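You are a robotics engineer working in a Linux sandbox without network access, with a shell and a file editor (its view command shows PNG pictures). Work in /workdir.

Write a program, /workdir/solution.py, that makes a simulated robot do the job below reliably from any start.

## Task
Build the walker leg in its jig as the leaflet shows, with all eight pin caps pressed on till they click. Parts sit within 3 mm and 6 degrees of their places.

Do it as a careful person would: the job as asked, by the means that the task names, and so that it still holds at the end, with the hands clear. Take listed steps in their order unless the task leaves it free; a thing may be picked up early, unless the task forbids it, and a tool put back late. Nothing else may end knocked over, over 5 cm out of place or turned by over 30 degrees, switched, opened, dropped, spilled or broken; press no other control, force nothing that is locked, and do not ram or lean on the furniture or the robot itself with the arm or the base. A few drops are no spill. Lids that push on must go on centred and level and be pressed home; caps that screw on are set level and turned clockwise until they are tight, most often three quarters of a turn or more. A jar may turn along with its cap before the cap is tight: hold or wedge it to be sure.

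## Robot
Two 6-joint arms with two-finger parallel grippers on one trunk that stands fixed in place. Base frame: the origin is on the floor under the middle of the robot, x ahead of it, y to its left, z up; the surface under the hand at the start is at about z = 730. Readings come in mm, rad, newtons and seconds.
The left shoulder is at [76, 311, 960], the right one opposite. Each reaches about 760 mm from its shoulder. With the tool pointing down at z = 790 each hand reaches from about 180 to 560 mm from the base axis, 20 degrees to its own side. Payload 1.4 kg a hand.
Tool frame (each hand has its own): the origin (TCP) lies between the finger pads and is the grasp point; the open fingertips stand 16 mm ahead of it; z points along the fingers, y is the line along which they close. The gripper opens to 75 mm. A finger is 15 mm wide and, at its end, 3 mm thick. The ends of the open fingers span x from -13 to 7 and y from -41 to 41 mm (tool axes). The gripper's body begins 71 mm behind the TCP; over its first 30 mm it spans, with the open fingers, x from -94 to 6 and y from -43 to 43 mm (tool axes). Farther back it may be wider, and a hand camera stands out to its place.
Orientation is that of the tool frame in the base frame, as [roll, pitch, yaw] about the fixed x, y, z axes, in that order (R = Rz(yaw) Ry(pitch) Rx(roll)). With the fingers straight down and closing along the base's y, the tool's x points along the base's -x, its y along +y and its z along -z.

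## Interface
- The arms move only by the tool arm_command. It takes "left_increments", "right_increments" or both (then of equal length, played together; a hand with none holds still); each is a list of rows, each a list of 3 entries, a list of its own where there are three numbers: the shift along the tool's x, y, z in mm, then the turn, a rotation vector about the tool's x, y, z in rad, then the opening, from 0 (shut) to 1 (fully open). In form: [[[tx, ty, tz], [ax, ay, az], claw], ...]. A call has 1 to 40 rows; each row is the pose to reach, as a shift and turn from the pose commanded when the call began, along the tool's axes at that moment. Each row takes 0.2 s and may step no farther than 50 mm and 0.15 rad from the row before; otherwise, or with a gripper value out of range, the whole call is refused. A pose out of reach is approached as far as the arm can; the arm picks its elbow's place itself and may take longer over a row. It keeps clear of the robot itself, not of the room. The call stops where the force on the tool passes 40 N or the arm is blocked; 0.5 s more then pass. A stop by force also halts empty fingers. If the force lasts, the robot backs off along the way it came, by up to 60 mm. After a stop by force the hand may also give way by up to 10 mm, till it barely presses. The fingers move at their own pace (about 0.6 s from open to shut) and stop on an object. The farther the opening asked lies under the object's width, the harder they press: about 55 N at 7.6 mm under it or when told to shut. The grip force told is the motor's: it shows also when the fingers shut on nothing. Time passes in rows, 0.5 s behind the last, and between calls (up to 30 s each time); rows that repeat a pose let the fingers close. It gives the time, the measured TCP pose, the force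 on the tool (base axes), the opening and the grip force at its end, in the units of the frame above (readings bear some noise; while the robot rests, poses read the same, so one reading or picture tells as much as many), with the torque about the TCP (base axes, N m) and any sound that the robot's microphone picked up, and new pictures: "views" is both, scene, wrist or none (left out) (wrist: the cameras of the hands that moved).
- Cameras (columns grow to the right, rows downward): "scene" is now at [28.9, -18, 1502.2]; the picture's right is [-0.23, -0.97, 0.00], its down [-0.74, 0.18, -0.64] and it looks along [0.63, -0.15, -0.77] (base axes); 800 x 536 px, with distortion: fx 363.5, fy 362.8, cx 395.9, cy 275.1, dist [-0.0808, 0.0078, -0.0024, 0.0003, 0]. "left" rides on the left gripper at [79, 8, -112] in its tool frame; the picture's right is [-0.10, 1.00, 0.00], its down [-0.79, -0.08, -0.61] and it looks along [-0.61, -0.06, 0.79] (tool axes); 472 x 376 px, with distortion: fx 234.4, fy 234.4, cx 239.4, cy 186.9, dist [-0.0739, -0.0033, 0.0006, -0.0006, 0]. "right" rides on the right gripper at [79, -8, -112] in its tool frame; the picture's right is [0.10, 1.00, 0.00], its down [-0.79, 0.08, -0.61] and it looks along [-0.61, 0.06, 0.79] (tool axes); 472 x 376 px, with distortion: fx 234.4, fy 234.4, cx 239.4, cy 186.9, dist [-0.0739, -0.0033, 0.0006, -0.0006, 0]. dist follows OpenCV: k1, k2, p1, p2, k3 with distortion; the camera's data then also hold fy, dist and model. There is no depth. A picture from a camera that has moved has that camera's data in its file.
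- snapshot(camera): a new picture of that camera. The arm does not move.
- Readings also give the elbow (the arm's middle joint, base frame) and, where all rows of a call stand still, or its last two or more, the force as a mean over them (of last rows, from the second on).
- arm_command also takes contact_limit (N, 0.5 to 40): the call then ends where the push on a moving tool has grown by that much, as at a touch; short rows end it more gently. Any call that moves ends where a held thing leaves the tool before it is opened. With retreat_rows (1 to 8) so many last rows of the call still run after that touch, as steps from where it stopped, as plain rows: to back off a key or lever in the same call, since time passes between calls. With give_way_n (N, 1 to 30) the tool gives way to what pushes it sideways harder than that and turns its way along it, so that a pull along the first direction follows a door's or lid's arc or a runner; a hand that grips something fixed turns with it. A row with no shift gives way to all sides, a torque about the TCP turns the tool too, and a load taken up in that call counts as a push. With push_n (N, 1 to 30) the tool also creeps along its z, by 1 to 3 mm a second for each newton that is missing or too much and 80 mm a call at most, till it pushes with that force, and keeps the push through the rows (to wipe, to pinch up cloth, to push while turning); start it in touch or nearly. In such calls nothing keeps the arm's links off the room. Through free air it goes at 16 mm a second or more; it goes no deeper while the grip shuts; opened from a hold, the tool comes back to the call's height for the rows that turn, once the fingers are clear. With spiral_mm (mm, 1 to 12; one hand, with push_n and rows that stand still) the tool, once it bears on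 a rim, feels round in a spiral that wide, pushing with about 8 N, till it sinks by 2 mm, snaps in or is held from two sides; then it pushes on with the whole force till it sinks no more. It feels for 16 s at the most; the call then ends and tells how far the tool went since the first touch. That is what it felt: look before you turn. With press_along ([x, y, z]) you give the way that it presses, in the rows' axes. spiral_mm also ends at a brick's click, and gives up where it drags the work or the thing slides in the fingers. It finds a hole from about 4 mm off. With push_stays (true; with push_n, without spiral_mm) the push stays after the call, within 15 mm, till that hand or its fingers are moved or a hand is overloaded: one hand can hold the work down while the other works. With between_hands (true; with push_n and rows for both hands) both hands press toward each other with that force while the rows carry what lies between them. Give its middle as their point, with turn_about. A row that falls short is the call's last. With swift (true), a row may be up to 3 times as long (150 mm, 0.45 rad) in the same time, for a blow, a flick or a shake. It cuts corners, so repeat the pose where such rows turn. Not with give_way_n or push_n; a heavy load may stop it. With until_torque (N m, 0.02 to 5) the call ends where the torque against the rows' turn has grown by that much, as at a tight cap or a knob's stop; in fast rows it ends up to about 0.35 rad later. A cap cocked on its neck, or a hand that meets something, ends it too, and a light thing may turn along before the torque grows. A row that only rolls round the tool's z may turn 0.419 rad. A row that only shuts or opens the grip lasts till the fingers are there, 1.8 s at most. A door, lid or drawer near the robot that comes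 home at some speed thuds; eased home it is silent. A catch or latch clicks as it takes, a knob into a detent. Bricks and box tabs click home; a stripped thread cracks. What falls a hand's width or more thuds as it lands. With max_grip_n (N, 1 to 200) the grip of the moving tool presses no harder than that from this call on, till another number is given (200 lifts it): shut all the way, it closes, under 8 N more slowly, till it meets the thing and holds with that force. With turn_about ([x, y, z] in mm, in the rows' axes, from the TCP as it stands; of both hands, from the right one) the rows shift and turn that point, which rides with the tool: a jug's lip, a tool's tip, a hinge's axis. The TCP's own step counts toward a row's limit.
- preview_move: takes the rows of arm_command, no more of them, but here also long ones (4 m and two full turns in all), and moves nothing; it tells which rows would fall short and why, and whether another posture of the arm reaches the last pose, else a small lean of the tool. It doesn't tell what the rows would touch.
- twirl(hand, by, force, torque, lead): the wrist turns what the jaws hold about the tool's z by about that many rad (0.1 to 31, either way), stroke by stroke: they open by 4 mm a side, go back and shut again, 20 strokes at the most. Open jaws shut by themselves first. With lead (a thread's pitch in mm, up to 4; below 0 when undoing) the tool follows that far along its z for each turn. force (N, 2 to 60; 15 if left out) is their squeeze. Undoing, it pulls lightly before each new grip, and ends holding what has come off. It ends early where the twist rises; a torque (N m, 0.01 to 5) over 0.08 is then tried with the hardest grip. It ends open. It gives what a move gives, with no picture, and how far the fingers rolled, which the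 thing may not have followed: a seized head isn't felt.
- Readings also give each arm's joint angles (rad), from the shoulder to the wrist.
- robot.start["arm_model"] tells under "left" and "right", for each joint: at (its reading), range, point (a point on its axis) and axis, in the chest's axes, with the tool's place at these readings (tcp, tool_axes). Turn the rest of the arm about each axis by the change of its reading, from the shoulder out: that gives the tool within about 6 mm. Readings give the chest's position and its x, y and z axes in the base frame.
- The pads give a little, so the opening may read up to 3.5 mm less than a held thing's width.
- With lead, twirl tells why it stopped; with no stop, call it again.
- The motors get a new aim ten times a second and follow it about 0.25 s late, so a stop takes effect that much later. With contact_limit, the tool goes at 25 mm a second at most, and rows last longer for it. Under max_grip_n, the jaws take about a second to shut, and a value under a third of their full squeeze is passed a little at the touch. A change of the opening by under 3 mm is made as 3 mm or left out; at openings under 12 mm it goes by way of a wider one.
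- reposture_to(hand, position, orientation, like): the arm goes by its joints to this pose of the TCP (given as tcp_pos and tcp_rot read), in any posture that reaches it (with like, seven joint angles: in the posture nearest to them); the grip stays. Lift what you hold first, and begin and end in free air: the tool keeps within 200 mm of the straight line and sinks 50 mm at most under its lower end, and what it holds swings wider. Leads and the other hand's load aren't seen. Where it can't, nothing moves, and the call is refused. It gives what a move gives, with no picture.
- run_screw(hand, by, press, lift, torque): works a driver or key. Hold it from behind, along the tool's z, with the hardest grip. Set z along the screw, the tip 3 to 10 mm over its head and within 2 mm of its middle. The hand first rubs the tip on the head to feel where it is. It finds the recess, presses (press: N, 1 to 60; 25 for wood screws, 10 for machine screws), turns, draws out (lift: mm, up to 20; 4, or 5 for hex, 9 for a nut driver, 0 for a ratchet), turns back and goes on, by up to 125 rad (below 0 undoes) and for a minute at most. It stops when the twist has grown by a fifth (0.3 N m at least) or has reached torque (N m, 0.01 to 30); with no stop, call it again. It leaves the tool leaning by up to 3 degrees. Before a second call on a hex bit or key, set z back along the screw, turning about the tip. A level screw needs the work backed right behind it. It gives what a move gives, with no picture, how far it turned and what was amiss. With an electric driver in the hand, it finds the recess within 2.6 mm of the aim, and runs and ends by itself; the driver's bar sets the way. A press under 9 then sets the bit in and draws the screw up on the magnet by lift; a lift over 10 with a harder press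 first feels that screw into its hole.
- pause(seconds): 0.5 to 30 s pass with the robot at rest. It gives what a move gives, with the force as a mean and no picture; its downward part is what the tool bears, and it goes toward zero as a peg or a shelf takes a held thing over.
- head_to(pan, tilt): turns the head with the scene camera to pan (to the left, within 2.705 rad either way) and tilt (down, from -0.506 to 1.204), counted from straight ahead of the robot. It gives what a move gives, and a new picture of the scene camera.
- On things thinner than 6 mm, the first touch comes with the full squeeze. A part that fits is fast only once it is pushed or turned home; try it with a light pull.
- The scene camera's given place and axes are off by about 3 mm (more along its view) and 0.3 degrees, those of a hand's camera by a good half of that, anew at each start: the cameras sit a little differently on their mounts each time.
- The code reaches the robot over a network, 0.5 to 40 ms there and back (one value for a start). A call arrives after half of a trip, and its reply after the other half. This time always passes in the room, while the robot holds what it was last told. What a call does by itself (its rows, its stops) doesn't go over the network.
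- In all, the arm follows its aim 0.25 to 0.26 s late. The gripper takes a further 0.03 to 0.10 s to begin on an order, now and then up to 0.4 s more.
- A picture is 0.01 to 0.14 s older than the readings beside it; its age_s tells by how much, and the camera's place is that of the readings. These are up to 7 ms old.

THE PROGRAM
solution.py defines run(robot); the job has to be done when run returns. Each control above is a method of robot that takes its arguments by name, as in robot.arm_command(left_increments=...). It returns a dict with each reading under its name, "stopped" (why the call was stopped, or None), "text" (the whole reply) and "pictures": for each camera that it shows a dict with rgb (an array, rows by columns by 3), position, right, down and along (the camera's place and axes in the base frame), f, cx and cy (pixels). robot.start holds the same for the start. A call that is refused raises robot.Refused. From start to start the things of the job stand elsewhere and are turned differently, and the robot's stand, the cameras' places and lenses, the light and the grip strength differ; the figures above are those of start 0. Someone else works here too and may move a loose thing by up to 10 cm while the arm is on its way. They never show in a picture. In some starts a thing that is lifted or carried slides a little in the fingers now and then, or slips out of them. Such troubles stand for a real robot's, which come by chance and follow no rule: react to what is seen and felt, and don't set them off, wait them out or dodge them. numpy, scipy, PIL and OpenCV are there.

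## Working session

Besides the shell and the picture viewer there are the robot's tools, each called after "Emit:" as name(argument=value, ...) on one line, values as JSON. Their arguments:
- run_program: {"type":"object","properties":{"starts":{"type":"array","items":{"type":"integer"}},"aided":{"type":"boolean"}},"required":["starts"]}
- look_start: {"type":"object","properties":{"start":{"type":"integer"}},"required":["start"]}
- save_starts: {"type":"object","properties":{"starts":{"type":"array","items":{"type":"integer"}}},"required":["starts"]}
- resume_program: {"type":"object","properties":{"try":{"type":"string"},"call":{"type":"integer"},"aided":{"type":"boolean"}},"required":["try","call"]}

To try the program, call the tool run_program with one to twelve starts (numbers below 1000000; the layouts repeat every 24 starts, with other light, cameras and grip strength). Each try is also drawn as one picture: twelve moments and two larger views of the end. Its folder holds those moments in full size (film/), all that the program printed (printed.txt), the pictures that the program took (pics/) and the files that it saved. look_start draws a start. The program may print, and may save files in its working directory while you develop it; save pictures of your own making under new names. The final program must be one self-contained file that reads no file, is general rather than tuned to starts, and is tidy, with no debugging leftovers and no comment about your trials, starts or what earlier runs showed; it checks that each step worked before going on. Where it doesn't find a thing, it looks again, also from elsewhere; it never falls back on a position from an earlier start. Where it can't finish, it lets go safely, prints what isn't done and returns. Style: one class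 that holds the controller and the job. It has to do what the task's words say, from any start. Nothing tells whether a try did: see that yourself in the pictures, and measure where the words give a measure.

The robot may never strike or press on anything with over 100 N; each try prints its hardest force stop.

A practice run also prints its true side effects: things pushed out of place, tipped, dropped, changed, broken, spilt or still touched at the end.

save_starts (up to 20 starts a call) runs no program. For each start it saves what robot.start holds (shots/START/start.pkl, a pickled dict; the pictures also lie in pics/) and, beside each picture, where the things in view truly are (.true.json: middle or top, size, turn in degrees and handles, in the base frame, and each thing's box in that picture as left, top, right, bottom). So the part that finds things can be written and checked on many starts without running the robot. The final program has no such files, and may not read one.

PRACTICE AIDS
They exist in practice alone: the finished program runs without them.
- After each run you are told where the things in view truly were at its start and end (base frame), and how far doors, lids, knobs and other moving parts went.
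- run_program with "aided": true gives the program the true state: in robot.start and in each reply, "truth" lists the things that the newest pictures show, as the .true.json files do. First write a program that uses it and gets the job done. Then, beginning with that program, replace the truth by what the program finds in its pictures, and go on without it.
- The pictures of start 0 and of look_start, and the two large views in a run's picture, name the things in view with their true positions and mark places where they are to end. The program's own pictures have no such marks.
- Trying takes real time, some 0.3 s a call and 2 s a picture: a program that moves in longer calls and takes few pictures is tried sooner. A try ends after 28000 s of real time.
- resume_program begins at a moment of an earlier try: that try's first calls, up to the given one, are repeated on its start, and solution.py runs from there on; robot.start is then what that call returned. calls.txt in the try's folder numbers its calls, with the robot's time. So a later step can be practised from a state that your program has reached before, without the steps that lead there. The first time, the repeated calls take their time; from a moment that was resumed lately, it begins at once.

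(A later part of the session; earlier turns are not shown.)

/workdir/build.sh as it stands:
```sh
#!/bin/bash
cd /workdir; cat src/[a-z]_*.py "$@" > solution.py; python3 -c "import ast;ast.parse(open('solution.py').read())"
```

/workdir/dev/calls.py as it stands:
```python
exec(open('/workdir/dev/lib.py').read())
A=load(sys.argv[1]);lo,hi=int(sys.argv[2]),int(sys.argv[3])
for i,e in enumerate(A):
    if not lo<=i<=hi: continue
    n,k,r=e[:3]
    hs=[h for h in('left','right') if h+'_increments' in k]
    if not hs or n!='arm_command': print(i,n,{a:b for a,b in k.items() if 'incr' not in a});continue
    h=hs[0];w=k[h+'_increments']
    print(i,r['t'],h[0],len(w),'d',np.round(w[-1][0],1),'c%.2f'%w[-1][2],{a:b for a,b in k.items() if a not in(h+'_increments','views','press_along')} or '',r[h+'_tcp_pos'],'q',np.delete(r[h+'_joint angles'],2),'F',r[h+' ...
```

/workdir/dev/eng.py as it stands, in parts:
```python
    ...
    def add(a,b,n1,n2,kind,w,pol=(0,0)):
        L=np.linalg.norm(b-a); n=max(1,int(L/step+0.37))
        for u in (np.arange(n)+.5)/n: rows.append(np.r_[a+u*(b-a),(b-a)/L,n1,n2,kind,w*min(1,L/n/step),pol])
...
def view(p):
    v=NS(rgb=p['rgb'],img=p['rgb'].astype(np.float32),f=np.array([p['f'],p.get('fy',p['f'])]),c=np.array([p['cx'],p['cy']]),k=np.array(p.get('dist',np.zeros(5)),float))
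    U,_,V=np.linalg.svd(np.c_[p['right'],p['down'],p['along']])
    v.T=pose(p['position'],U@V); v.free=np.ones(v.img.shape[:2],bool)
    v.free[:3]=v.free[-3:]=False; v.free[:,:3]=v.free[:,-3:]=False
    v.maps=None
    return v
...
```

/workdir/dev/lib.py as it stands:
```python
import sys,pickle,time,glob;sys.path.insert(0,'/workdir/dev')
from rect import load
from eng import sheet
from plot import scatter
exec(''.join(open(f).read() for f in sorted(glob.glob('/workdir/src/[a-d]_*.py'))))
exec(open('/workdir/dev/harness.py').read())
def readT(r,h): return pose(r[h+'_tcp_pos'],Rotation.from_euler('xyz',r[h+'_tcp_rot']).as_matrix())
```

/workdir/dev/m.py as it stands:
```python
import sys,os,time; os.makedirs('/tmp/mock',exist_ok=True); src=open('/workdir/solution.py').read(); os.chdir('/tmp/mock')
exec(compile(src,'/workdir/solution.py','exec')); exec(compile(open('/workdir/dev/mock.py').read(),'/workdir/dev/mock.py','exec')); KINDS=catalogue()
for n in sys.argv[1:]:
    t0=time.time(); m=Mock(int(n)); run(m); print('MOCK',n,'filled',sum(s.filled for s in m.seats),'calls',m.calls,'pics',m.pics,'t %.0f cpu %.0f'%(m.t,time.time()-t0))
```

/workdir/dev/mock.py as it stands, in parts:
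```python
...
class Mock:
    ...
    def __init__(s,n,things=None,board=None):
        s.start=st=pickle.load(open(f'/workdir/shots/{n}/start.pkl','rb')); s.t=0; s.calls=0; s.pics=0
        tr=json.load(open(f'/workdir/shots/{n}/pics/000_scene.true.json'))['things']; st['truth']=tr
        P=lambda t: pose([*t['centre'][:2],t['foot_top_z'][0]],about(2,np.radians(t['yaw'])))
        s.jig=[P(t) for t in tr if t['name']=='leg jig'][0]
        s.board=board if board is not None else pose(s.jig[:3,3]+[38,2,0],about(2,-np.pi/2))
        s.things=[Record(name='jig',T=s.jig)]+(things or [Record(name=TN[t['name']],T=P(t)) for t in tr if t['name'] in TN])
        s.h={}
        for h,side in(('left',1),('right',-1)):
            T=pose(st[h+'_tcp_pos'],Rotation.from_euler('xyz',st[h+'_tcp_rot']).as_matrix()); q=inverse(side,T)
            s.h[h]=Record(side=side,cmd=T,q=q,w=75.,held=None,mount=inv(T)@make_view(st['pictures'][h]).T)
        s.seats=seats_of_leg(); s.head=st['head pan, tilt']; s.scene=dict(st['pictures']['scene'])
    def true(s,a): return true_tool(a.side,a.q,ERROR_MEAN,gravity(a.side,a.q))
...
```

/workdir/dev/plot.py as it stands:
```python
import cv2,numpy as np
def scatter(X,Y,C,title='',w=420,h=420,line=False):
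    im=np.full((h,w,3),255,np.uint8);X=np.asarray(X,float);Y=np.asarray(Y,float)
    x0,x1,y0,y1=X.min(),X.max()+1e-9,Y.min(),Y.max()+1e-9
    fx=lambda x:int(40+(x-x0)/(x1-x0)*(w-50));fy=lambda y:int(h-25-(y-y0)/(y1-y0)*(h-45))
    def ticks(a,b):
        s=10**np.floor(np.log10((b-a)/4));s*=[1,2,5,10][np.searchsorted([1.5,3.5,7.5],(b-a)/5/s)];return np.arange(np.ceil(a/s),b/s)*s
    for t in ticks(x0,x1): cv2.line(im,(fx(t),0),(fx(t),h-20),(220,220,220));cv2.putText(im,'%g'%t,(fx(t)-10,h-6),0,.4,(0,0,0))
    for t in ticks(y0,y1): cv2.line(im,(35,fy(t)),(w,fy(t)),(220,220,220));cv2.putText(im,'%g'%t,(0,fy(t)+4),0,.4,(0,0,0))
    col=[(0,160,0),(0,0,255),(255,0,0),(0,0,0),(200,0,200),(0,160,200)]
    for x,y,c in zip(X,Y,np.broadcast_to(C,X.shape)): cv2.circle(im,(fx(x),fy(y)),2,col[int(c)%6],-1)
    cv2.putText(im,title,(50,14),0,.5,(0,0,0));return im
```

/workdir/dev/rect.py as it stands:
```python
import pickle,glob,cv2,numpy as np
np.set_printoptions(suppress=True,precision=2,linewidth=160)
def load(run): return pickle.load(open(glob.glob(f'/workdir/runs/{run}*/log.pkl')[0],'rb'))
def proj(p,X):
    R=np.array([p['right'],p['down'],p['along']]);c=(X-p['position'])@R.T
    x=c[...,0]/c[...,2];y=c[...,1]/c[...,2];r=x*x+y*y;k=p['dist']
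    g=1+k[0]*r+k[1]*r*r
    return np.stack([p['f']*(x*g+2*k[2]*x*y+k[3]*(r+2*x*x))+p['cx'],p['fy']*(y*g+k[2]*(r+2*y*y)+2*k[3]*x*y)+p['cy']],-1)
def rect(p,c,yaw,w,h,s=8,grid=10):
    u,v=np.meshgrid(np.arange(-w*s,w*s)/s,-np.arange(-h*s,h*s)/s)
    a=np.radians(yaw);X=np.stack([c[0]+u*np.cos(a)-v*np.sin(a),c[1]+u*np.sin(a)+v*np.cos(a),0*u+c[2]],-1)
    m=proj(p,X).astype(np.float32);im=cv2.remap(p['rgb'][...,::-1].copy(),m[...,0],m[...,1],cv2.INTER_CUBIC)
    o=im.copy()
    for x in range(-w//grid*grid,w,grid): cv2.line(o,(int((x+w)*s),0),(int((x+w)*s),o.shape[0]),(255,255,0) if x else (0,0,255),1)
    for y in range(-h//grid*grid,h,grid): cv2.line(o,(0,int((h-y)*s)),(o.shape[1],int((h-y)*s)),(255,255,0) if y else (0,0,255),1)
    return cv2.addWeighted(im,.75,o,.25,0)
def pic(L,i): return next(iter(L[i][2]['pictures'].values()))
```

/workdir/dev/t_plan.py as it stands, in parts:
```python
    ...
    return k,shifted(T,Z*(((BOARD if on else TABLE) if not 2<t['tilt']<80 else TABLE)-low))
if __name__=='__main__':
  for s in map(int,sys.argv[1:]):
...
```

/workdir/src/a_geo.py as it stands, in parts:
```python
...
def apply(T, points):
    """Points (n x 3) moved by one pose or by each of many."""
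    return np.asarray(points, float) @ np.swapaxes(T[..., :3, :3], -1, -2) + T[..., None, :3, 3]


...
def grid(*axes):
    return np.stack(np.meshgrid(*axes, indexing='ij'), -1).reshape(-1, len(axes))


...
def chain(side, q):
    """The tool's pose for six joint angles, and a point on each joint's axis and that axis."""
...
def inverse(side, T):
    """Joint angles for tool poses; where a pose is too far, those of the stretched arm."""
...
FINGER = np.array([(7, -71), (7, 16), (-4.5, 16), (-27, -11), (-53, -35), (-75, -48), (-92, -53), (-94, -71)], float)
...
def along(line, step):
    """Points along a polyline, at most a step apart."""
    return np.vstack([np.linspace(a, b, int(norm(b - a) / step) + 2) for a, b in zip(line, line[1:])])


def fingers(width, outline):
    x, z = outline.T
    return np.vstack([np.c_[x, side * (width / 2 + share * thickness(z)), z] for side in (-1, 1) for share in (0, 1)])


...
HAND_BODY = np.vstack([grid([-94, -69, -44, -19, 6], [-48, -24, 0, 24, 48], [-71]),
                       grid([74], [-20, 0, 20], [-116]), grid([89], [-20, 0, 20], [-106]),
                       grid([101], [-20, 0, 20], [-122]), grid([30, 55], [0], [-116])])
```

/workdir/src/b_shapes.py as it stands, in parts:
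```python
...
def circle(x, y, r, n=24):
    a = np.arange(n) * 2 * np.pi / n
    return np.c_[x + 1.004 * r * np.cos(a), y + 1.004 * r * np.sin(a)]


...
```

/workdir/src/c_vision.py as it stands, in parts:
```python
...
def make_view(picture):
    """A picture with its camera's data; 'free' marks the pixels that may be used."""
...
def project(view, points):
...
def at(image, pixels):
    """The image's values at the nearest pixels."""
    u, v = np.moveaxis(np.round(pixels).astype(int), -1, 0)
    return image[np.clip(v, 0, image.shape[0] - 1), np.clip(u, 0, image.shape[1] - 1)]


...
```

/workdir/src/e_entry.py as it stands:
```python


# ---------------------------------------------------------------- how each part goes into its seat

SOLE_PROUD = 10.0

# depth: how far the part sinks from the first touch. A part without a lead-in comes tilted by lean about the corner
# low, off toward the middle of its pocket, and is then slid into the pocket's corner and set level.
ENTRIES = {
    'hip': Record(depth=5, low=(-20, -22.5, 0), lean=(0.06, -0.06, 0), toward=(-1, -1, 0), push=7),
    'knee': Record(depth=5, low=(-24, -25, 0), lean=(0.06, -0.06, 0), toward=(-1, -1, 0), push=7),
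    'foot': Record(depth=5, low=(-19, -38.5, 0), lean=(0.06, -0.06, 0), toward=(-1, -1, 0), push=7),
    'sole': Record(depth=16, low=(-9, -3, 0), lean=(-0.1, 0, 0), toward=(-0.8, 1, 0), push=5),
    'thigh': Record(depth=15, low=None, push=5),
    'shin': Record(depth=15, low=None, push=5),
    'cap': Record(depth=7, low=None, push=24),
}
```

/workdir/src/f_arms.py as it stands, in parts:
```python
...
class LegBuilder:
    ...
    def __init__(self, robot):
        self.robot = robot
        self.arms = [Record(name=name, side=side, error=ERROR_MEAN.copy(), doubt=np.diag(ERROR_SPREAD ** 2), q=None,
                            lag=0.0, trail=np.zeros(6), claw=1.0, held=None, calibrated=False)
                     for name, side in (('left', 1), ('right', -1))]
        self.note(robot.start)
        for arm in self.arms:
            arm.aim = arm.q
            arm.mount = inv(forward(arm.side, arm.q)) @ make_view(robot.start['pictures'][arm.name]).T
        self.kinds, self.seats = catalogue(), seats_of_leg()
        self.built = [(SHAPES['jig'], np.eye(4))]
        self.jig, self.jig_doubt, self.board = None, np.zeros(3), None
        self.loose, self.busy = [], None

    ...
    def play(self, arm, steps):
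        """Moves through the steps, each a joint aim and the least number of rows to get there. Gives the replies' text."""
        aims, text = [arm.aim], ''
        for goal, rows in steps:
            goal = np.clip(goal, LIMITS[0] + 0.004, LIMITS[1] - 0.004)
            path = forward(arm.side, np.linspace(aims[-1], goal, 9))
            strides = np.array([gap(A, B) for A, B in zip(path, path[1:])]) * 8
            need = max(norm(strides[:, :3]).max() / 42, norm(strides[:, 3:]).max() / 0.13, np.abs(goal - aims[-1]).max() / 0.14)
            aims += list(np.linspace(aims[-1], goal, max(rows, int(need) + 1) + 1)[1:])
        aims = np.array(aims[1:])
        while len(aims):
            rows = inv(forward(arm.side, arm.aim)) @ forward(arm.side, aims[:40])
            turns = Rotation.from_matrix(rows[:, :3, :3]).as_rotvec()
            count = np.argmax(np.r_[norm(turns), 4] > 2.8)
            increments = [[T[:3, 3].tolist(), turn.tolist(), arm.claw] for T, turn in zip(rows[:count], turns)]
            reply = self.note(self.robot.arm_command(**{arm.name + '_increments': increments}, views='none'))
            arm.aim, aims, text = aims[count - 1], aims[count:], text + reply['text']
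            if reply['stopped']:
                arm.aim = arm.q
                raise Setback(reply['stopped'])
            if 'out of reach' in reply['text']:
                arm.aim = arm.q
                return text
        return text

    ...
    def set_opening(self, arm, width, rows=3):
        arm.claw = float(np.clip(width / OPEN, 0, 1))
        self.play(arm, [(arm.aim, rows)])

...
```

```bash
cd /workdir && sed -i 's/turn.tolist(), arm.claw\]/turn.tolist(), float(arm.claw)]/; s/arm.claw = float(np.clip(width \/ OPEN, 0, 1))/arm.claw = np.clip(width \/ OPEN, 0, 1)/' src/f_arms.py && ./build.sh dev/harness.py dev/x2.py; timeout 500 python3 dev/m.py 5 2>&1 | grep -vE 'seen|hover|pick|pressed|light' | tail -32
```

```text
  lean at seat 0 True 0.2
  107 RESULT 0.70 jig [-0.4 -0.8 0.0|0.00 0.00 -0.07] [-0.1 0.2 0.5|-0.08 -0.14 0.04]
108 thigh left True 2.0 lean 0
  lean at seat 0 True 0.0
  128 RESULT 0.85 jig [-0.1 -0.3 0.0|0.00 0.00 0.01] [-0.2 1.0 2.4|0.71 0.48 -0.07]
129 thigh left True 1.5 lean 8
  lean at seat 8 True 0.1
  150 RESULT 0.85 jig [0.9 0.8 0.0|0.00 0.00 0.08] [-0.5 1.2 2.5|1.18 0.72 -0.09]
151 shin right True 2.0 lean 8
  lean at seat 8 True 0.1
  171 RESULT 0.90 jig [0.7 0.5 0.0|0.00 0.00 -0.03] [0.0 -0.5 1.6|-0.36 0.33 -0.02]
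172 shin right True 1.5 lean 8
  lean at seat 8 True 0.1
  191 RESULT 0.91 jig [0.7 -0.1 0.0|0.00 0.00 -0.04] [-0.3 -0.9 1.8|-0.83 0.44 -0.03]
192 cap right True 0.0 lean 0
  lean at seat 0 True 0.0
  211 RESULT 0.24 jig [0.3 0.2 0.0|0.00 0.00 0.05] [0.3 -0.2 0.2|0.31 0.03 0.01]
212 cap right True 0.0 lean 0
  lean at seat 0 True 0.0
  231 RESULT 0.70 jig [0.2 0.0 0.0|0.00 0.00 0.06] [-0.7 1.1 2.9|0.01 0.32 -0.05]
232 cap right True 0.0 lean 0
  lean at seat 0 True 0.0
  251 RESULT 0.75 jig [-0.3 0.7 0.0|0.00 0.00 0.13] [0.6 -1.8 3.9|-0.22 -0.00 -0.07]
252 cap right True 0.0 lean 0
  lean at seat 0 True 0.0
  272 RESULT 0.75 jig [-0.1 0.8 0.0|0.00 0.00 0.12] [-1.4 -0.3 3.5|0.00 0.03 -0.05]
273 cap right True 0.0 lean 0
  lean at seat 0 True 0.0
  292 RESULT 0.75 jig [-0.6 1.5 0.0|0.00 0.00 0.17] [-0.2 -1.8 3.4|-0.18 -0.07 -0.04]
.

MOCK 5 filled 11 calls 188 pics 104 t 398 cpu 51
```

Emit:
run_program(starts=[5], aided=true)

```text
start 5: the program ran to its end; ended at 447 s after 288 calls; force stops 0; side effects: none; picture: runs/017_start5/film.png
truly, at the start (base frame, mm): leg jig middle [392.0, -92.0, 751.0], turned -90.0 degrees; hip block middle [440.0, 119.0, 758.0], turned -95.0 degrees; knee block middle [553.0, 128.0, 758.0], turned 30.0 degrees; foot block middle [554.0, 10.0, 758.0], turned -122.0 degrees; foot sole middle [430.0, -372.0, 750.0], turned -149.0 degrees; thigh link middle [334.0, 241.0, 746.0], turned 174.0 degrees; thigh link middle [426.0, 277.0, 743.0], turned -72.0 degrees; shin link middle [272.0, 141.0, 746.0], turned -75.0 degrees; shin link middle [554.0, -339.0, 746.0], turned -70.0 degrees; pin cap middle [307.0, -230.0, 748.0], turned 67.0 degrees; pin cap middle [501.0, -148.0, 748.0], turned -22.0 degrees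; pin cap middle [345.0, -399.0, 748.0], turned 25.0 degrees; pin cap middle [270.0, -386.0, 748.0], turned -164.0 degrees; pin cap middle [301.0, -201.0, 748.0], turned -7.0 degrees; pin cap middle [529.0, -415.0, 748.0], turned -111.0 degrees; pin cap middle [319.0, -338.0, 748.0], turned 178.0 degrees
truly, at the end (base frame, mm): leg jig middle [392.0, -92.0, 751.0], turned -90.0 degrees; hip block middle [426.0, 175.0, 758.0], turned 76.0 degrees; knee block middle [407.0, -88.0, 771.0], turned 90.0 degrees; foot block middle [394.0, -198.0, 771.0], turned -90.0 degrees; foot sole middle [402.0, -341.0, 750.0], turned 165.0 degrees; thigh link middle [383.0, -36.0, 774.0], turned 102.0 degrees; thigh link middle [420.0, -36.0, 772.0], turned -83.0 degrees; shin link middle [411.0, -146.0, 775.0], turned -107.0 degrees; shin link middle [377.0, -146.0, 775.0], turned -107.0 degrees; pin cap middle [362.0, -8.0, 761.0], turned -67.0 degrees; pin cap middle [393.0, -4.0, 761.0], turned -31.0 degrees; pin cap middle [536.0, -261.0, 748.0], turned -91.0 degrees; pin cap middle [390.0, -73.0, 785.0], turned -165.0 degrees; pin cap middle [390.0, -103.0, 785.0], turned -90.0 degrees; pin cap middle [529.0, -415.0, 748.0], turned -111.0 degrees; pin cap middle [319.0, -338.0, 748.0], turned 178.0 degrees
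truly, parts that move: brown mailer right inner wall turns from 90 (shut) to 0 (open) degrees: 0 at the start, 0 to 0 on the way, 0 at the end; brown mailer right front ear turns from 90 (shut) to 0 (open) degrees: -0 at the start, -0 to -0 on the way, -0 at the end
 -2.6 3.1|-0.09 -0.30 -0.16]
  202 light [-3.3 -6.6 -8.3|-1.32 0.75 -0.25]
  203 pressed [] [-4.7 -5.9 -11.3|-1.25 1.35 -0.16]
  204   seen True 0.42 0.42 [-3.9 -5.3 -11.6|-1.21 1.35 -0.17]
  208 RESULT 0.15 jig [-1.3 -0.7 0.0|0.00 0.00 -0.13] [0.1 1.4 -0.1|-0.39 0.28 -0.01]
209 cap right True 0.0 lean 0
  213 pick [-0.7 0.4 1.0|0.08 -0.13 -0.23]
  lean at seat 0 True 0.0
  218 hover 13 [0.3 0.9 17.5|1.26 1.13 1.31]
  219   seen False 0.29 0.77 [0.2 1.1 17.4|1.23 1.15 1.31]
  220 hover 5 [-0.1 -0.1 4.1|0.32 0.51 0.20]
  221   seen False 0.28 0.77 [-0.1 -0.0 4.0|0.39 0.50 0.20]
  222 light [-2.3 -0.3 -11.2|-0.45 0.30 -0.34]
  223 pressed [] [-5.3 -0.9 -15.9|-0.99 0.84 -0.20]
  224   seen True 0.30 0.86 [-5.6 -1.2 -16.9|-0.84 0.86 -0.26]
  228 RESULT 0.17 jig [-0.8 -0.3 0.0|0.00 0.00 -0.03] [0.3 2.1 0.7|0.08 -0.03 0.03]
229 cap right True 0.0 lean 0
  233 pick [-0.5 -0.1 -1.4|0.28 -0.13 -0.21]
  lean at seat 0 False 6.2
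  238 hover 13 [1.9 3.9 18.1|-0.89 -0.24 1.63]
  239   seen True 0.45 0.70 [1.4 5.1 17.9|-0.56 -0.39 2.15]
  240 hover 5 [-0.3 0.7 4.4|-0.38 -0.22 0.29]
  241   seen True 0.41 0.69 [-0.3 1.2 4.3|-0.28 -0.32 0.49]
  242 light [-4.0 -0.8 -3.6|-0.02 0.95 -0.24]
  243 pressed [] [-4.6 0.8 -3.9|0.71 1.12 -0.15]
  244   seen True 0.34 0.76 [-4.6 0.6 -3.8|0.74 1.05 -0.11]
  248 RESULT 0.72 jig [-0.5 0.6 0.0|0.00 0.00 -0.33] [-4.3 -0.4 -2.7|-0.86 -0.59 -0.02]
249 cap right True 0.0 lean 0
  253 pick [-0.4 -1.7 -0.3|-0.04 0.22 -0.47]
  lean at seat 0 True 0.1
  258 hover 13 [-0.7 2.4 14.9|-1.16 -0.07 -0.93]
  259   seen True 0.33 0.56 [-0.9 2.5 14.8|-1.22 -0.27 -1.21]
  260 hover 5 [1.3 0.9 5.8|-0.39 -0.46 -0.21]
  261   seen True 0.31 0.54 [1.2 1.0 5.6|-0.38 -0.57 -0.34]
  262 light [-0.8 -0.8 0.1|0.42 0.38 0.13]
  263 pressed [] [-0.7 0.1 -0.5|0.63 0.48 0.26]
  264   seen True 0.33 0.60 [-0.8 -0.1 -0.4|0.52 0.53 0.24]
  268 RESULT 0.79 jig [-0.9 0.2 0.0|0.00 0.00 -0.12] [-0.4 -0.4 -1.2|-0.56 -0.11 -0.01]
269 cap right True 0.0 lean 0
  273 pick [-0.2 0.5 -0.1|-0.15 -0.26 -0.12]
  lean at seat 0 True 0.0
  278 hover 13 [1.3 1.0 15.8|-0.99 -0.17 0.24]
  279   seen True 0.46 0.55 [1.3 1.4 16.2|-1.33 -0.17 0.02]
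  280 hover 5 [0.1 -0.3 6.4|-0.32 -0.34 -0.11]
  281   seen True 0.48 0.40 [-0.1 -0.7 6.6|-0.39 -0.27 -0.20]
  282 light [0.1 0.8 0.3|0.33 0.20 -0.10]
  283 pressed [] [0.2 0.9 -0.3|0.33 0.20 -0.17]
  284   seen True 0.47 0.37 [-0.1 0.5 -0.9|0.37 0.20 -0.19]
  288 RESULT 0.67 jig [-1.1 1.2 0.0|0.00 0.00 0.08] [0.2 -0.1 -1.0|-0.35 -0.50 0.04]
.
```

```bash
cd /workdir; head -60 runs/017_start5/printed.txt
```

```text
29 hip left True 0.9 lean 0
  33 pick [-0.1 -0.1 -0.5|0.06 -0.41 0.15]
  lean at seat 0 False 6.2
  39 hover 13 [0.5 1.3 14.7|1.32 -0.23 -0.01]
  40   seen False 0.00 0.68 [0.5 0.9 15.1|1.22 -0.19 -0.20]
  41 hover 5 [-0.7 -0.5 3.1|0.17 0.03 -0.06]
  42   seen False 0.00 0.70 [-0.7 -0.5 3.0|0.15 0.05 -0.09]
  43 pressed [] [5.7 -4.5 1.6|-0.59 -0.98 0.32]
  44   seen False 0.00 0.67 [5.8 -4.4 1.5|-0.47 -1.04 0.36]
  48 RESULT 0.34 jig [0.0 0.0 0.0|0.00 0.00 0.00] [4.4 2.8 -10.3|-1.77 1.13 0.07]
49 knee left True 1.4 lean 15
  53 pick [0.4 -3.3 1.0|0.02 -0.11 -0.45]
  lean at seat 15 True 0.3
  58 hover 13 [-8.9 10.1 -0.2|1.94 3.18 1.39]
  59   seen True 0.65 0.73 [-9.2 10.5 -0.1|1.92 2.67 1.21]
  60 hover 5 [-1.3 1.4 2.2|0.59 -0.09 0.19]
  61   seen True 0.66 0.74 [-2.1 1.4 2.5|0.56 0.07 0.23]
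  62 pressed [] [-0.2 -0.9 0.7|0.30 -0.12 -0.21]
  63   seen True 0.69 0.73 [-0.3 -0.7 0.6|0.27 -0.09 -0.14]
  67 RESULT 0.79 jig [-0.3 -0.6 0.0|0.00 0.00 -0.07] [-0.6 -0.2 0.5|-0.15 0.04 -0.17]
68 foot right True 3.7 lean 30
  73 pick [-1.4 2.2 1.1|0.28 -0.28 0.31]
  lean at seat 31 True 1.1
  78 hover 13 [1.1 0.7 13.9|-1.28 -0.14 1.22]
  79   seen True 0.62 0.81 [0.4 -0.7 13.7|-1.44 -0.02 1.22]
  80 hover 5 [-1.2 -1.2 5.1|-0.39 0.05 0.37]
  81   seen True 0.59 0.79 [-1.4 -0.4 5.2|-0.27 0.09 0.49]
  82 pressed [] [0.5 -1.1 0.1|0.12 -0.01 -0.46]
  83   seen True 0.55 0.61 [0.4 -1.0 -0.1|0.05 0.10 -0.47]
  87 RESULT 0.71 jig [-0.0 -1.0 0.0|0.00 0.00 -0.02] [-0.0 -0.6 -0.2|0.63 -0.10 -0.60]
88 sole right True 0.8 lean 0
  92 pick [0.1 -1.2 -0.4|-0.45 -0.07 -0.26]
  lean at seat 1 False 6.8
  97 hover 13 [1.4 0.6 15.1|-1.34 0.80 0.02]
  98   seen True 0.47 0.68 [0.7 0.8 15.1|-1.52 0.91 -0.04]
  99 hover 5 [-0.7 1.0 5.2|-0.16 0.49 0.18]
  100   seen True 0.55 0.65 [-0.9 0.8 5.3|-0.35 0.61 0.05]
  101 pressed [] [1.8 -2.9 8.1|0.34 -0.69 -0.45]
  102   seen False 0.44 0.66 [1.8 -3.0 8.1|-0.04 -0.53 -0.36]
  106 RESULT 0.49 jig [0.1 -0.9 0.0|0.00 0.00 -0.00] [1.7 -0.4 0.7|-0.10 0.22 -0.09]
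107 thigh left True 2.0 lean 0
  112 pick [0.8 -1.4 -0.7|-0.13 0.11 0.06]
  lean at seat 0 True 0.0
  117 hover 13 [-0.1 -0.2 15.8|-1.08 0.82 -1.00]
  118   seen True 0.55 0.63 [1.5 -1.3 16.5|-1.44 0.63 -0.83]
  119 hover 5 [-0.6 0.6 4.3|-0.59 0.48 -0.41]
  120   seen True 0.52 0.66 [-1.4 1.5 4.1|-0.29 0.59 -0.24]
  121 light [0.1 0.0 -0.9|0.78 0.05 0.23]
  122 pressed [] [-0.2 -0.4 -1.1|0.64 0.12 0.27]
  123   seen True 0.55 0.73 [-0.2 -0.5 -0.7|0.44 0.00 0.12]
  127 RESULT 0.74 jig [-1.3 -0.1 0.0|0.00 0.00 -0.01] [0.1 0.5 1.0|-1.11 -0.45 -0.59]
128 thigh left True 1.6 lean 8
  132 pick [0.7 -0.4 -0.3|0.16 -0.11 -0.06]
  lean at seat 7 True 0.1
  137 hover 13 [-1.2 -2.1 16.3|1.08 -1.35 -1.74]
  138   seen True 0.44 0.36 [-1.9 -0.7 16.7|0.89 -1.47 -1.31]
  139 hover 5 [-0.5 2.0 2.9|0.36 0.09 -0.25]
  140   seen True 0.39 0.38 [-0.8 1.6 3.2|0.49 0.08 -0.07]
  141 light [-1.5 -1.2 -2.1|-0.17 0.60 0.35]
  142 pressed [] [0.2 -2.6 -4.3|-0.46 0.24 0.40]
```

```bash
cd /workdir; sed -n 60,100p runs/017_start5/printed.txt; cat > /tmp/a.py <<'EOF'
exec(open('/workdir/dev/lib.py').read())
A=load(sys.argv[1]); base=set(A[1][2])|{'taken','left_mean force','right_mean force',"right joints allow a turn about the tool's z of"}
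for i,e in enumerate(A[1:],1):
    x={k:v for k,v in e[2].items() if k not in base}
    if x: print(i,x)
for i in sys.argv[2:]: print(i,[(k,v) for k,v in A[int(i)][2].items() if 'force' in k])
EOF
python3 /tmp/a.py 017_start5 262 263 282 283
```

```text
  142 pressed [] [0.2 -2.6 -4.3|-0.46 0.24 0.40]
  143   seen True 0.40 0.43 [0.2 -2.1 -4.7|-0.62 0.14 0.64]
  147 RESULT 0.61 jig [-1.6 -1.2 0.0|0.00 0.00 -0.19] [-0.7 1.5 4.6|-2.57 -0.79 -0.76]
148 shin right True 2.0 lean 8
  153 pick [0.9 -0.9 -0.0|0.06 -0.02 0.02]
  lean at seat 8 True 0.1
  158 hover 13 [1.0 0.5 15.1|1.44 0.99 0.87]
  159   seen True 0.58 0.85 [-0.1 0.1 15.4|1.18 1.10 0.62]
  160 hover 5 [-0.3 0.6 5.5|0.23 0.21 0.71]
  161   seen True 0.55 0.80 [-0.7 0.2 5.6|0.11 0.28 0.76]
  162 light [0.3 0.9 -0.3|-0.12 0.01 -0.32]
  163 pressed [] [0.5 1.2 -0.2|-0.08 -0.24 -0.28]
  164   seen True 0.63 0.79 [0.6 1.0 -0.2|0.16 -0.16 -0.28]
  168 RESULT 0.88 jig [-1.4 -0.5 0.0|0.00 0.00 -0.17] [0.1 0.2 -0.3|0.24 0.24 0.02]
169 shin right True 1.5 lean 8
  173 pick [2.2 1.5 2.0|0.03 0.14 -0.09]
  lean at seat 8 True 0.1
  178 hover 13 [0.3 -0.3 14.9|1.44 0.98 0.88]
  179   seen True 0.60 0.83 [-1.1 -0.6 14.8|1.51 0.99 0.94]
  180 hover 5 [1.7 0.1 6.3|0.28 0.16 0.46]
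  181   seen True 0.61 0.85 [1.6 0.1 6.3|0.35 0.21 0.41]
  182 light [-0.2 -0.7 -0.4|-0.30 -0.03 -0.43]
  183 pressed [] [0.1 -0.7 -0.4|-0.25 -0.23 -0.49]
  184   seen True 0.61 0.80 [0.1 -0.5 -0.1|-0.04 -0.33 -0.48]
  188 RESULT 0.85 jig [-0.8 -0.9 0.0|0.00 0.00 -0.21] [-0.2 0.3 -0.4|0.26 0.13 -0.26]
189 cap right True 0.0 lean 0
  193 pick [-0.6 -0.7 0.3|-0.26 -0.26 -0.04]
  lean at seat 0 True 0.0
  198 hover 13 [-1.0 3.8 17.5|-1.09 -1.25 0.55]
  199   seen False 0.39 0.61 [-0.7 3.7 17.4|-1.22 -1.32 0.55]
  200 hover 5 [0.7 -0.8 3.4|-0.02 -0.23 -0.12]
  201   seen True 0.44 0.61 [0.0 -2.6 3.1|-0.09 -0.30 -0.16]
  202 light [-3.3 -6.6 -8.3|-1.32 0.75 -0.25]
  203 pressed [] [-4.7 -5.9 -11.3|-1.25 1.35 -0.16]
  204   seen True 0.42 0.42 [-3.9 -5.3 -11.6|-1.21 1.35 -0.17]
  208 RESULT 0.15 jig [-1.3 -0.7 0.0|0.00 0.00 -0.13] [0.1 1.4 -0.1|-0.39 0.28 -0.01]
209 cap right True 0.0 lean 0
  213 pick [-0.7 0.4 1.0|0.08 -0.13 -0.23]
  lean at seat 0 True 0.0
  218 hover 13 [0.3 0.9 17.5|1.26 1.13 1.31]
  219   seen False 0.29 0.77 [0.2 1.1 17.4|1.23 1.15 1.31]
263 {'heard': 'snap'}
283 {'heard': 'snap'}
262 [('left_contact_force', [0.8, 0.7, -0.7]), ('left_grasp_force', 0.0), ('right_contact_force', [-0.8, 0.0, 3.2]), ('right_grasp_force', 54.1)]
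263 [('left_contact_force', [0.3, 0.5, -0.7]), ('left_grasp_force', 0.0), ('right_contact_force', [-0.5, -0.1, 2.1]), ('right_grasp_force', 53.5)]
282 [('left_contact_force', [-0.1, -0.7, 0.1]), ('left_grasp_force', 0.1), ('right_contact_force', [0.3, 0.8, 5.4]), ('right_grasp_force', 54.1)]
283 [('left_contact_force', [-0.1, 0.4, -0.3]), ('left_grasp_force', 0.2), ('right_contact_force', [6.7, 2.7, 2.4]), ('right_grasp_force', 53.6)]
```

```bash
cd /workdir; python3 - <<'EOF'
import cv2,numpy as np
ims=[cv2.imread(f'runs/017_start5/o{i}.jpg') for i in (63,87,284,288)]
cv2.imwrite('/tmp/m.png',cv2.resize(np.vstack([np.hstack(ims[:2]),np.hstack(ims[2:])]),None,fx=.55,fy=.55,interpolation=cv2.INTER_AREA))
EOF
```

```text
(no output)
```

View /tmp/m.png

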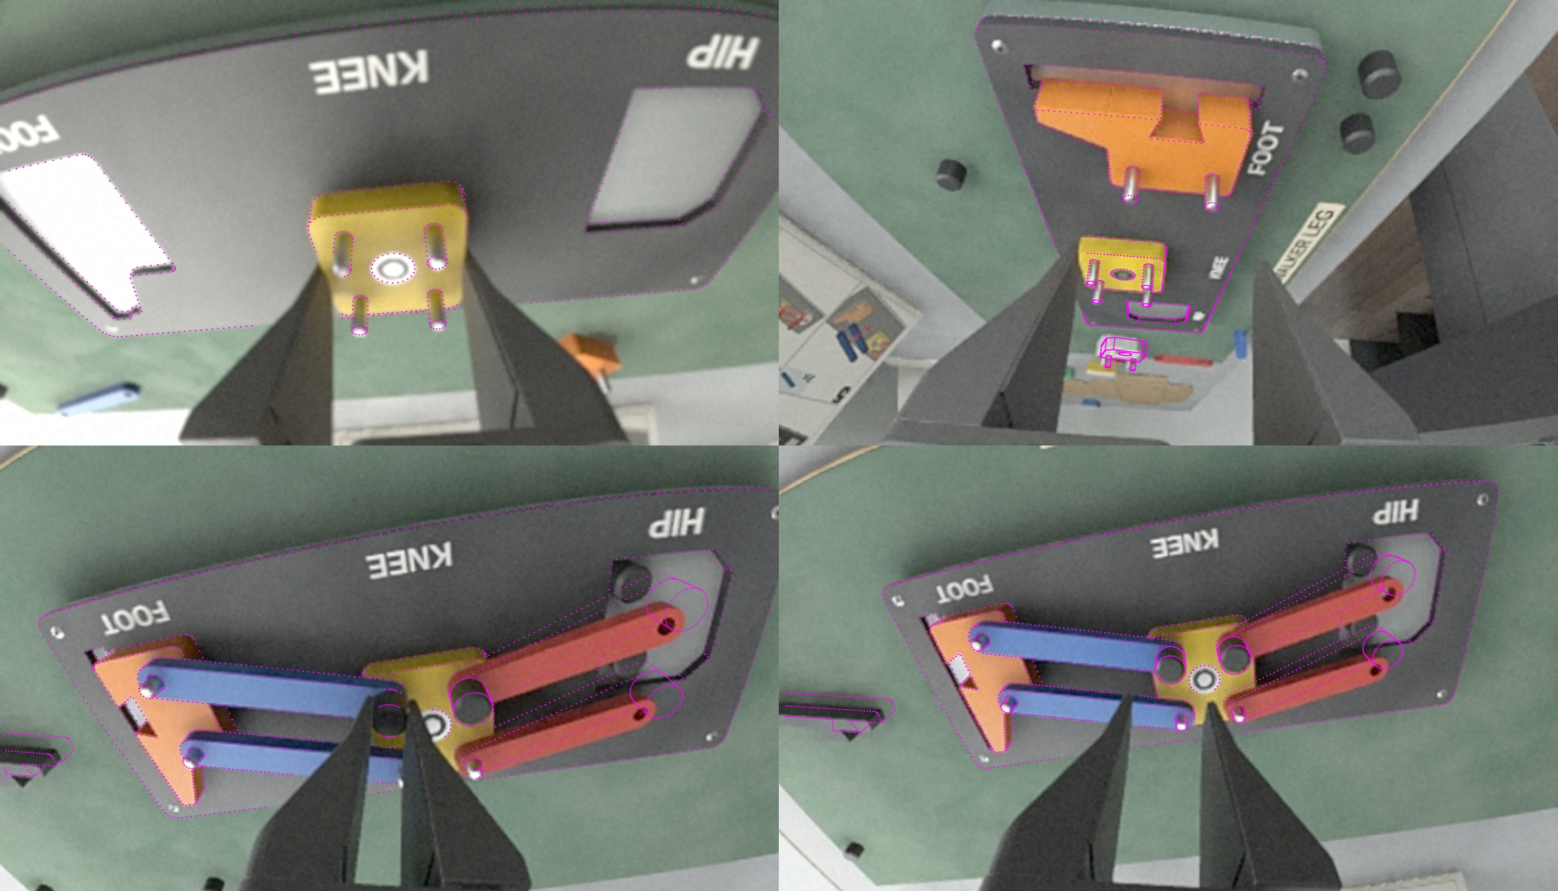

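```bash
cd /workdir; python3 dev/calls.py 017_start5 49 63 | cut -c1-190; cat > /tmp/a.py <<'EOF'
exec(open('/workdir/dev/lib.py').read())
A=load('017_start5'); print(A[56][2]['text'][-300:]); print(np.array([w[0]+w[1] for w in A[58][1]['left_increments']]))
EOF
python3 /tmp/a.py
```

```text
49 87.1 l 24 d [  17.1 -113.6   20.7] c1.00  [537.0, 136.7, 796.0] q [ 0.34  1.32  0.43  1.35  1.42 -0.7 ] F [-4.4, 1.0, 0.7] 75.0  
50 snapshot {'camera': 'left'}
51 88.6 l 5 d [-12.5  10.7  12.8] c0.93  [548.1, 129.5, 778.2] q [ 0.33  1.19  0.76  1.04  1.4  -0.67] F [5.5, -2.3, -0.2] 70.0  
52 snapshot {'camera': 'left'}
53 89.8 l 3 d [0.7 2.5 9.5] c0.93  [551.7, 127.7, 769.7] q [ 0.33  1.17  0.84  0.95  1.38 -0.66] F [3.5, -1.2, 0.3] 70.0  
54 91.5 l 5 d [0. 0. 0.] c0.00  [550.9, 128.0, 768.0] q [ 0.33  1.16  0.85  0.94  1.38 -0.66] F [1.4, -0.9, 0.7] 50.9  
55 92.2 l 1 d [ -8.5  -2.4 -34.9] c0.00  [549.3, 129.1, 799.3] q [ 0.33  1.14  0.77  1.06  1.38 -0.66] F [-7.0, 2.4, -1.8] 50.9  
56 snapshot {'camera': 'left'}
57 96.3 l 18 d [ -53.  -241.7   39.8] c0.00  [379.1, -53.2, 795.5] q [0.82 1.29 0.51 1.44 1.72 0.89] F [7.5, -7.9, 0.8] 50.9  
58 98.0 l 6 d [-18.  -25.8  -3.9] c0.00  [398.6, -77.1, 791.0] q [0.83 1.33 0.42 1.36 1.74 0.87] F [-3.2, 2.6, 0.1] 50.9  
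59 snapshot {'camera': 'left'}
60 99.2 l 3 d [-8.5 -9.6 -4.9] c0.00  [405.4, -85.7, 793.4] q [0.84 1.31 0.46 1.29 1.76 0.86] F [-3.5, 2.9, -0.2] 50.9  
61 snapshot {'camera': 'left'}
62 104.6 l 24 d [ 3.8  0.3 16.8] c0.00  [408.1, -89.1, 783.6] q [0.84 1.14 0.84 0.99 1.76 0.86] F [6.6, -7.9, -0.3] 50.9  
63 snapshot {'camera': 'left'}
taken
[[ -4.77  -6.83  -0.58   0.02  -0.03   0.  ]
 [ -9.55 -13.68  -1.49   0.05  -0.06   0.01]
 [-14.33 -20.55  -2.72   0.07  -0.08   0.01]
 [-15.55 -22.31  -3.08   0.08  -0.09   0.01]
 [-16.77 -24.07  -3.47   0.09  -0.1    0.01]
 [-17.99 -25.82  -3.88   0.09  -0.1    0.01]]
```

```bash
cd /workdir; cat > dev/rv.py <<'EOF'
exec(open('/workdir/dev/lib.py').read())
import json
def shot(n):
    st=pickle.load(open(f'/workdir/shots/{n}/start.pkl','rb')); tr=json.load(open(f'/workdir/shots/{n}/pics/000_scene.true.json'))['things']
    return make_view(st['pictures']['scene']),tr
def top(view,res=2.,z=745):
    g=grid(np.arange(820,160,-res),np.arange(620,-620,-res),[z]); px=project(view,g).reshape(int(660/res),-1,2).astype(np.float32)
    return cv2.remap(view.rgb,px,None,cv2.INTER_CUBIC)
if __name__=='__main__':
    ims=[top(shot(n)[0],2.5)[...,::-1].copy() for n in map(int,sys.argv[1:])]
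    for im,n in zip(ims,sys.argv[1:]): cv2.putText(im,n,(4,18),0,.6,(0,255,255),2)
    cv2.imwrite('/tmp/m.png',np.vstack([np.hstack(ims[i:i+3]) for i in range(0,len(ims),3)]))
EOF
python3 dev/rv.py 2 3 4 6 7 8 11 12 14 16 19 21
```

```text
(no output)
```

View /tmp/m.png

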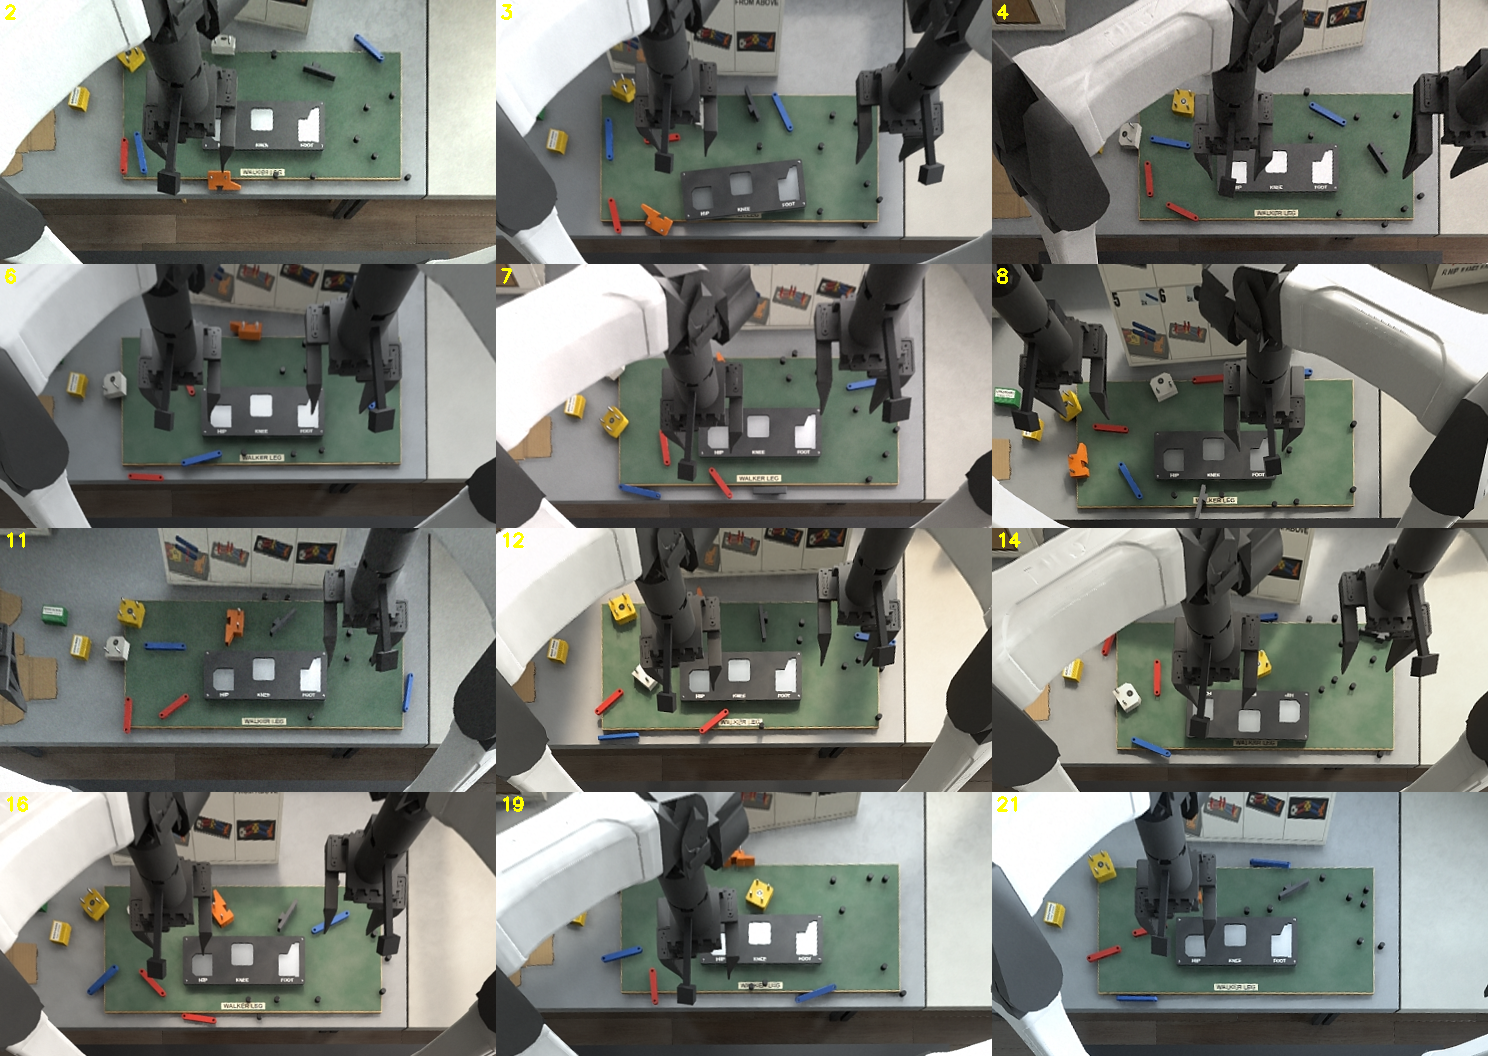

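```bash
cd /workdir; cat > /tmp/a.py <<'EOF'
exec(open('/workdir/dev/rv.py').read().split("if __name__")[0])
import collections
C=collections.defaultdict(list)
for n in range(32):
    for c in('scene','left','right'):
        for t in json.load(open(f'shots/{n}/pics/000_{c}.true.json'))['things']: C[t['name']].append((n,t['centre'],t['size'],t['yaw'],t['tilt']))
for k,v in C.items():
    if any(s in k for s in('block','link','cap','sole','jig')): continue
    print(k,len(v),v[0][1:],v[-1])
print([(v[0],v[1][:2],v[3]) for v in {v[0]:v for v in C['green project board']}.values()])
print([(n,np.round(pickle.load(open(f'shots/{n}/start.pkl','rb'))['head pan, tilt'],2).tolist()) for n in range(0,24,3)])
EOF
python3 /tmp/a.py | cut -c1-700 | head -40
```

```text
green project board 3 ([480.0, 10.0, 736.0], [700.0, 320.0, 12.0], -90.0, 0) (1, [480.0, 10.0, 736.0], [700.0, 320.0, 12.0], -90.0, 0)
[(1, [480.0, 10.0], -90.0)]
[(0, [-0.24, 0.87]), (3, [0.01, 1.09]), (6, [0.02, 1.02]), (9, [-0.27, 1.08]), (12, [-0.08, 1.05]), (15, [-0.05, 1.13]), (18, [0.2, 1.04]), (21, [0.1, 1.18])]
```

```bash
cd /workdir; git init -q . 2>/dev/null; mv src/a_geo.py src/10_geo.py; mv src/b_shapes.py src/20_shapes.py; mv src/c_vision.py src/30_vision.py; mv src/d_plan.py src/40_plan.py; mv src/e_entry.py src/55_entry.py; mv src/f_arms.py src/60_arms.py; mv src/g_seeing.py src/70_seeing.py; mv src/h_planning.py src/80_planning.py; mv src/i_steps.py src/90_steps.py
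sed -i 's/src\/\[a-z\]_\*.py/src\/[0-9]*.py/' build.sh; sed -i "s/src\/\[a-d\]_\*.py/src\/[0-9]*.py/" dev/lib.py; rm -rf .git
cat >> dev/rv.py <<'EOF'
TN={'hip block':'hip','knee block':'knee','foot block':'foot','foot sole':'sole','thigh link':'thigh','shin link':'shin','pin cap':'cap'}
def mask_arms(view,n):
    st=pickle.load(open(f'/workdir/shots/{n}/start.pkl','rb')); m=np.zeros(view.free.shape,np.uint8)
    for h,s in(('left',1),('right',-1)):
        T,P,_=chain(s,inverse(s,readT(st,h)))
        pts=[(p,62) for p in along(np.array(P[:5]),25)]+[(p,22) for p in apply(T,np.vstack([HAND_BODY,fingers(75,along(FINGER,15))]))]+[(p,55) for p in along(np.array([P[4],apply(T,[(-44,0,-70)])[0]]),25)]
        for p,r in pts:
            u=project(view,p[None])[0]; cv2.circle(m,(int(u[0]),int(u[1])),int(r*view.f[0]/((p-view.T[:3,3])@view.T[:3,2])),1,-1)
    view.free&=m==0
EOF
cat > /tmp/a.py <<'EOF'
exec(open('/workdir/dev/rv.py').read().replace("__name__=='__main__'","0"))
import collections
C=collections.defaultdict(list)
def f(p):
    l=np.log(p+8.); return np.array([l.mean(),l[1]-(l[0]+l[2])/2,l[0]-l[2]])
for n in range(32):
    v,tr=shot(n); mask_arms(v,n); im=cv2.medianBlur(v.rgb,3).astype(float)
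    j=[t for t in tr if t['name']=='leg jig'][0]['centre']
    for name,p in [(TN[t['name']],np.add(t['centre'],[0,0,0])) for t in tr if t['name'] in TN]+[('table',[j[0]-50,j[1]+400,730]),('table',[j[0]+100,j[1]-385,730]),('board',[j[0]+90,j[1]-180,742]),('board',[j[0]+90,j[1]+180,742])]:
        if name in('hip','knee','foot'): p=np.add(p,[-8,0,-6])
        u=project(v,np.array([p],float))
        if at(v.free,u)[0]: C[name].append(f(at(im,u)[0]))
for k,v in C.items(): print(k,len(v),*[np.percentile(np.array(v)[:,i],[0,10,50,90,100]) for i in range(3)])
EOF
python3 /tmp/a.py
```

```text
hip 12 [4.67 4.93 5.12 5.45 5.56] [-0.01  0.01  0.03  0.04  0.04] [-0.09 -0.    0.06  0.11  0.19]
knee 8 [4.49 4.65 4.75 5.04 5.21] [0.17 0.24 0.39 0.49 0.56] [0.56 0.63 1.05 1.32 1.5 ]
foot 12 [3.91 4.01 4.59 4.93 4.98] [-0.06  0.    0.11  0.21  0.27] [0.86 1.07 1.46 1.82 1.92]
sole 21 [3.04 3.44 4.1  4.79 5.05] [-0.01 -0.    0.04  0.13  0.15] [-0.18 -0.1  -0.03  0.07  0.08]
thigh 37 [3.92 4.38 4.54 4.7  4.88] [-0.46 -0.46 -0.41 -0.34 -0.09] [0.45 0.89 1.02 1.18 1.33]
shin 32 [3.77 4.38 4.71 5.   5.07] [-0.07 -0.06 -0.04  0.01  0.02] [-1.05 -1.01 -0.88 -0.54 -0.43]
cap 154 [3.41 3.7  4.4  4.73 5.14] [-0.08  0.    0.03  0.14  0.34] [-0.22 -0.11  0.    0.07  0.27]
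table 25 [4.79 4.82 5.   5.32 5.41] [-0.01 -0.    0.02  0.03  0.05] [-0.15 -0.1  -0.03  0.07  0.12]
board 26 [4.19 4.38 4.72 4.93 5.57] [-0.23  0.    0.18  0.21  0.22] [-0.68 -0.14 -0.04  0.03  0.75]
```

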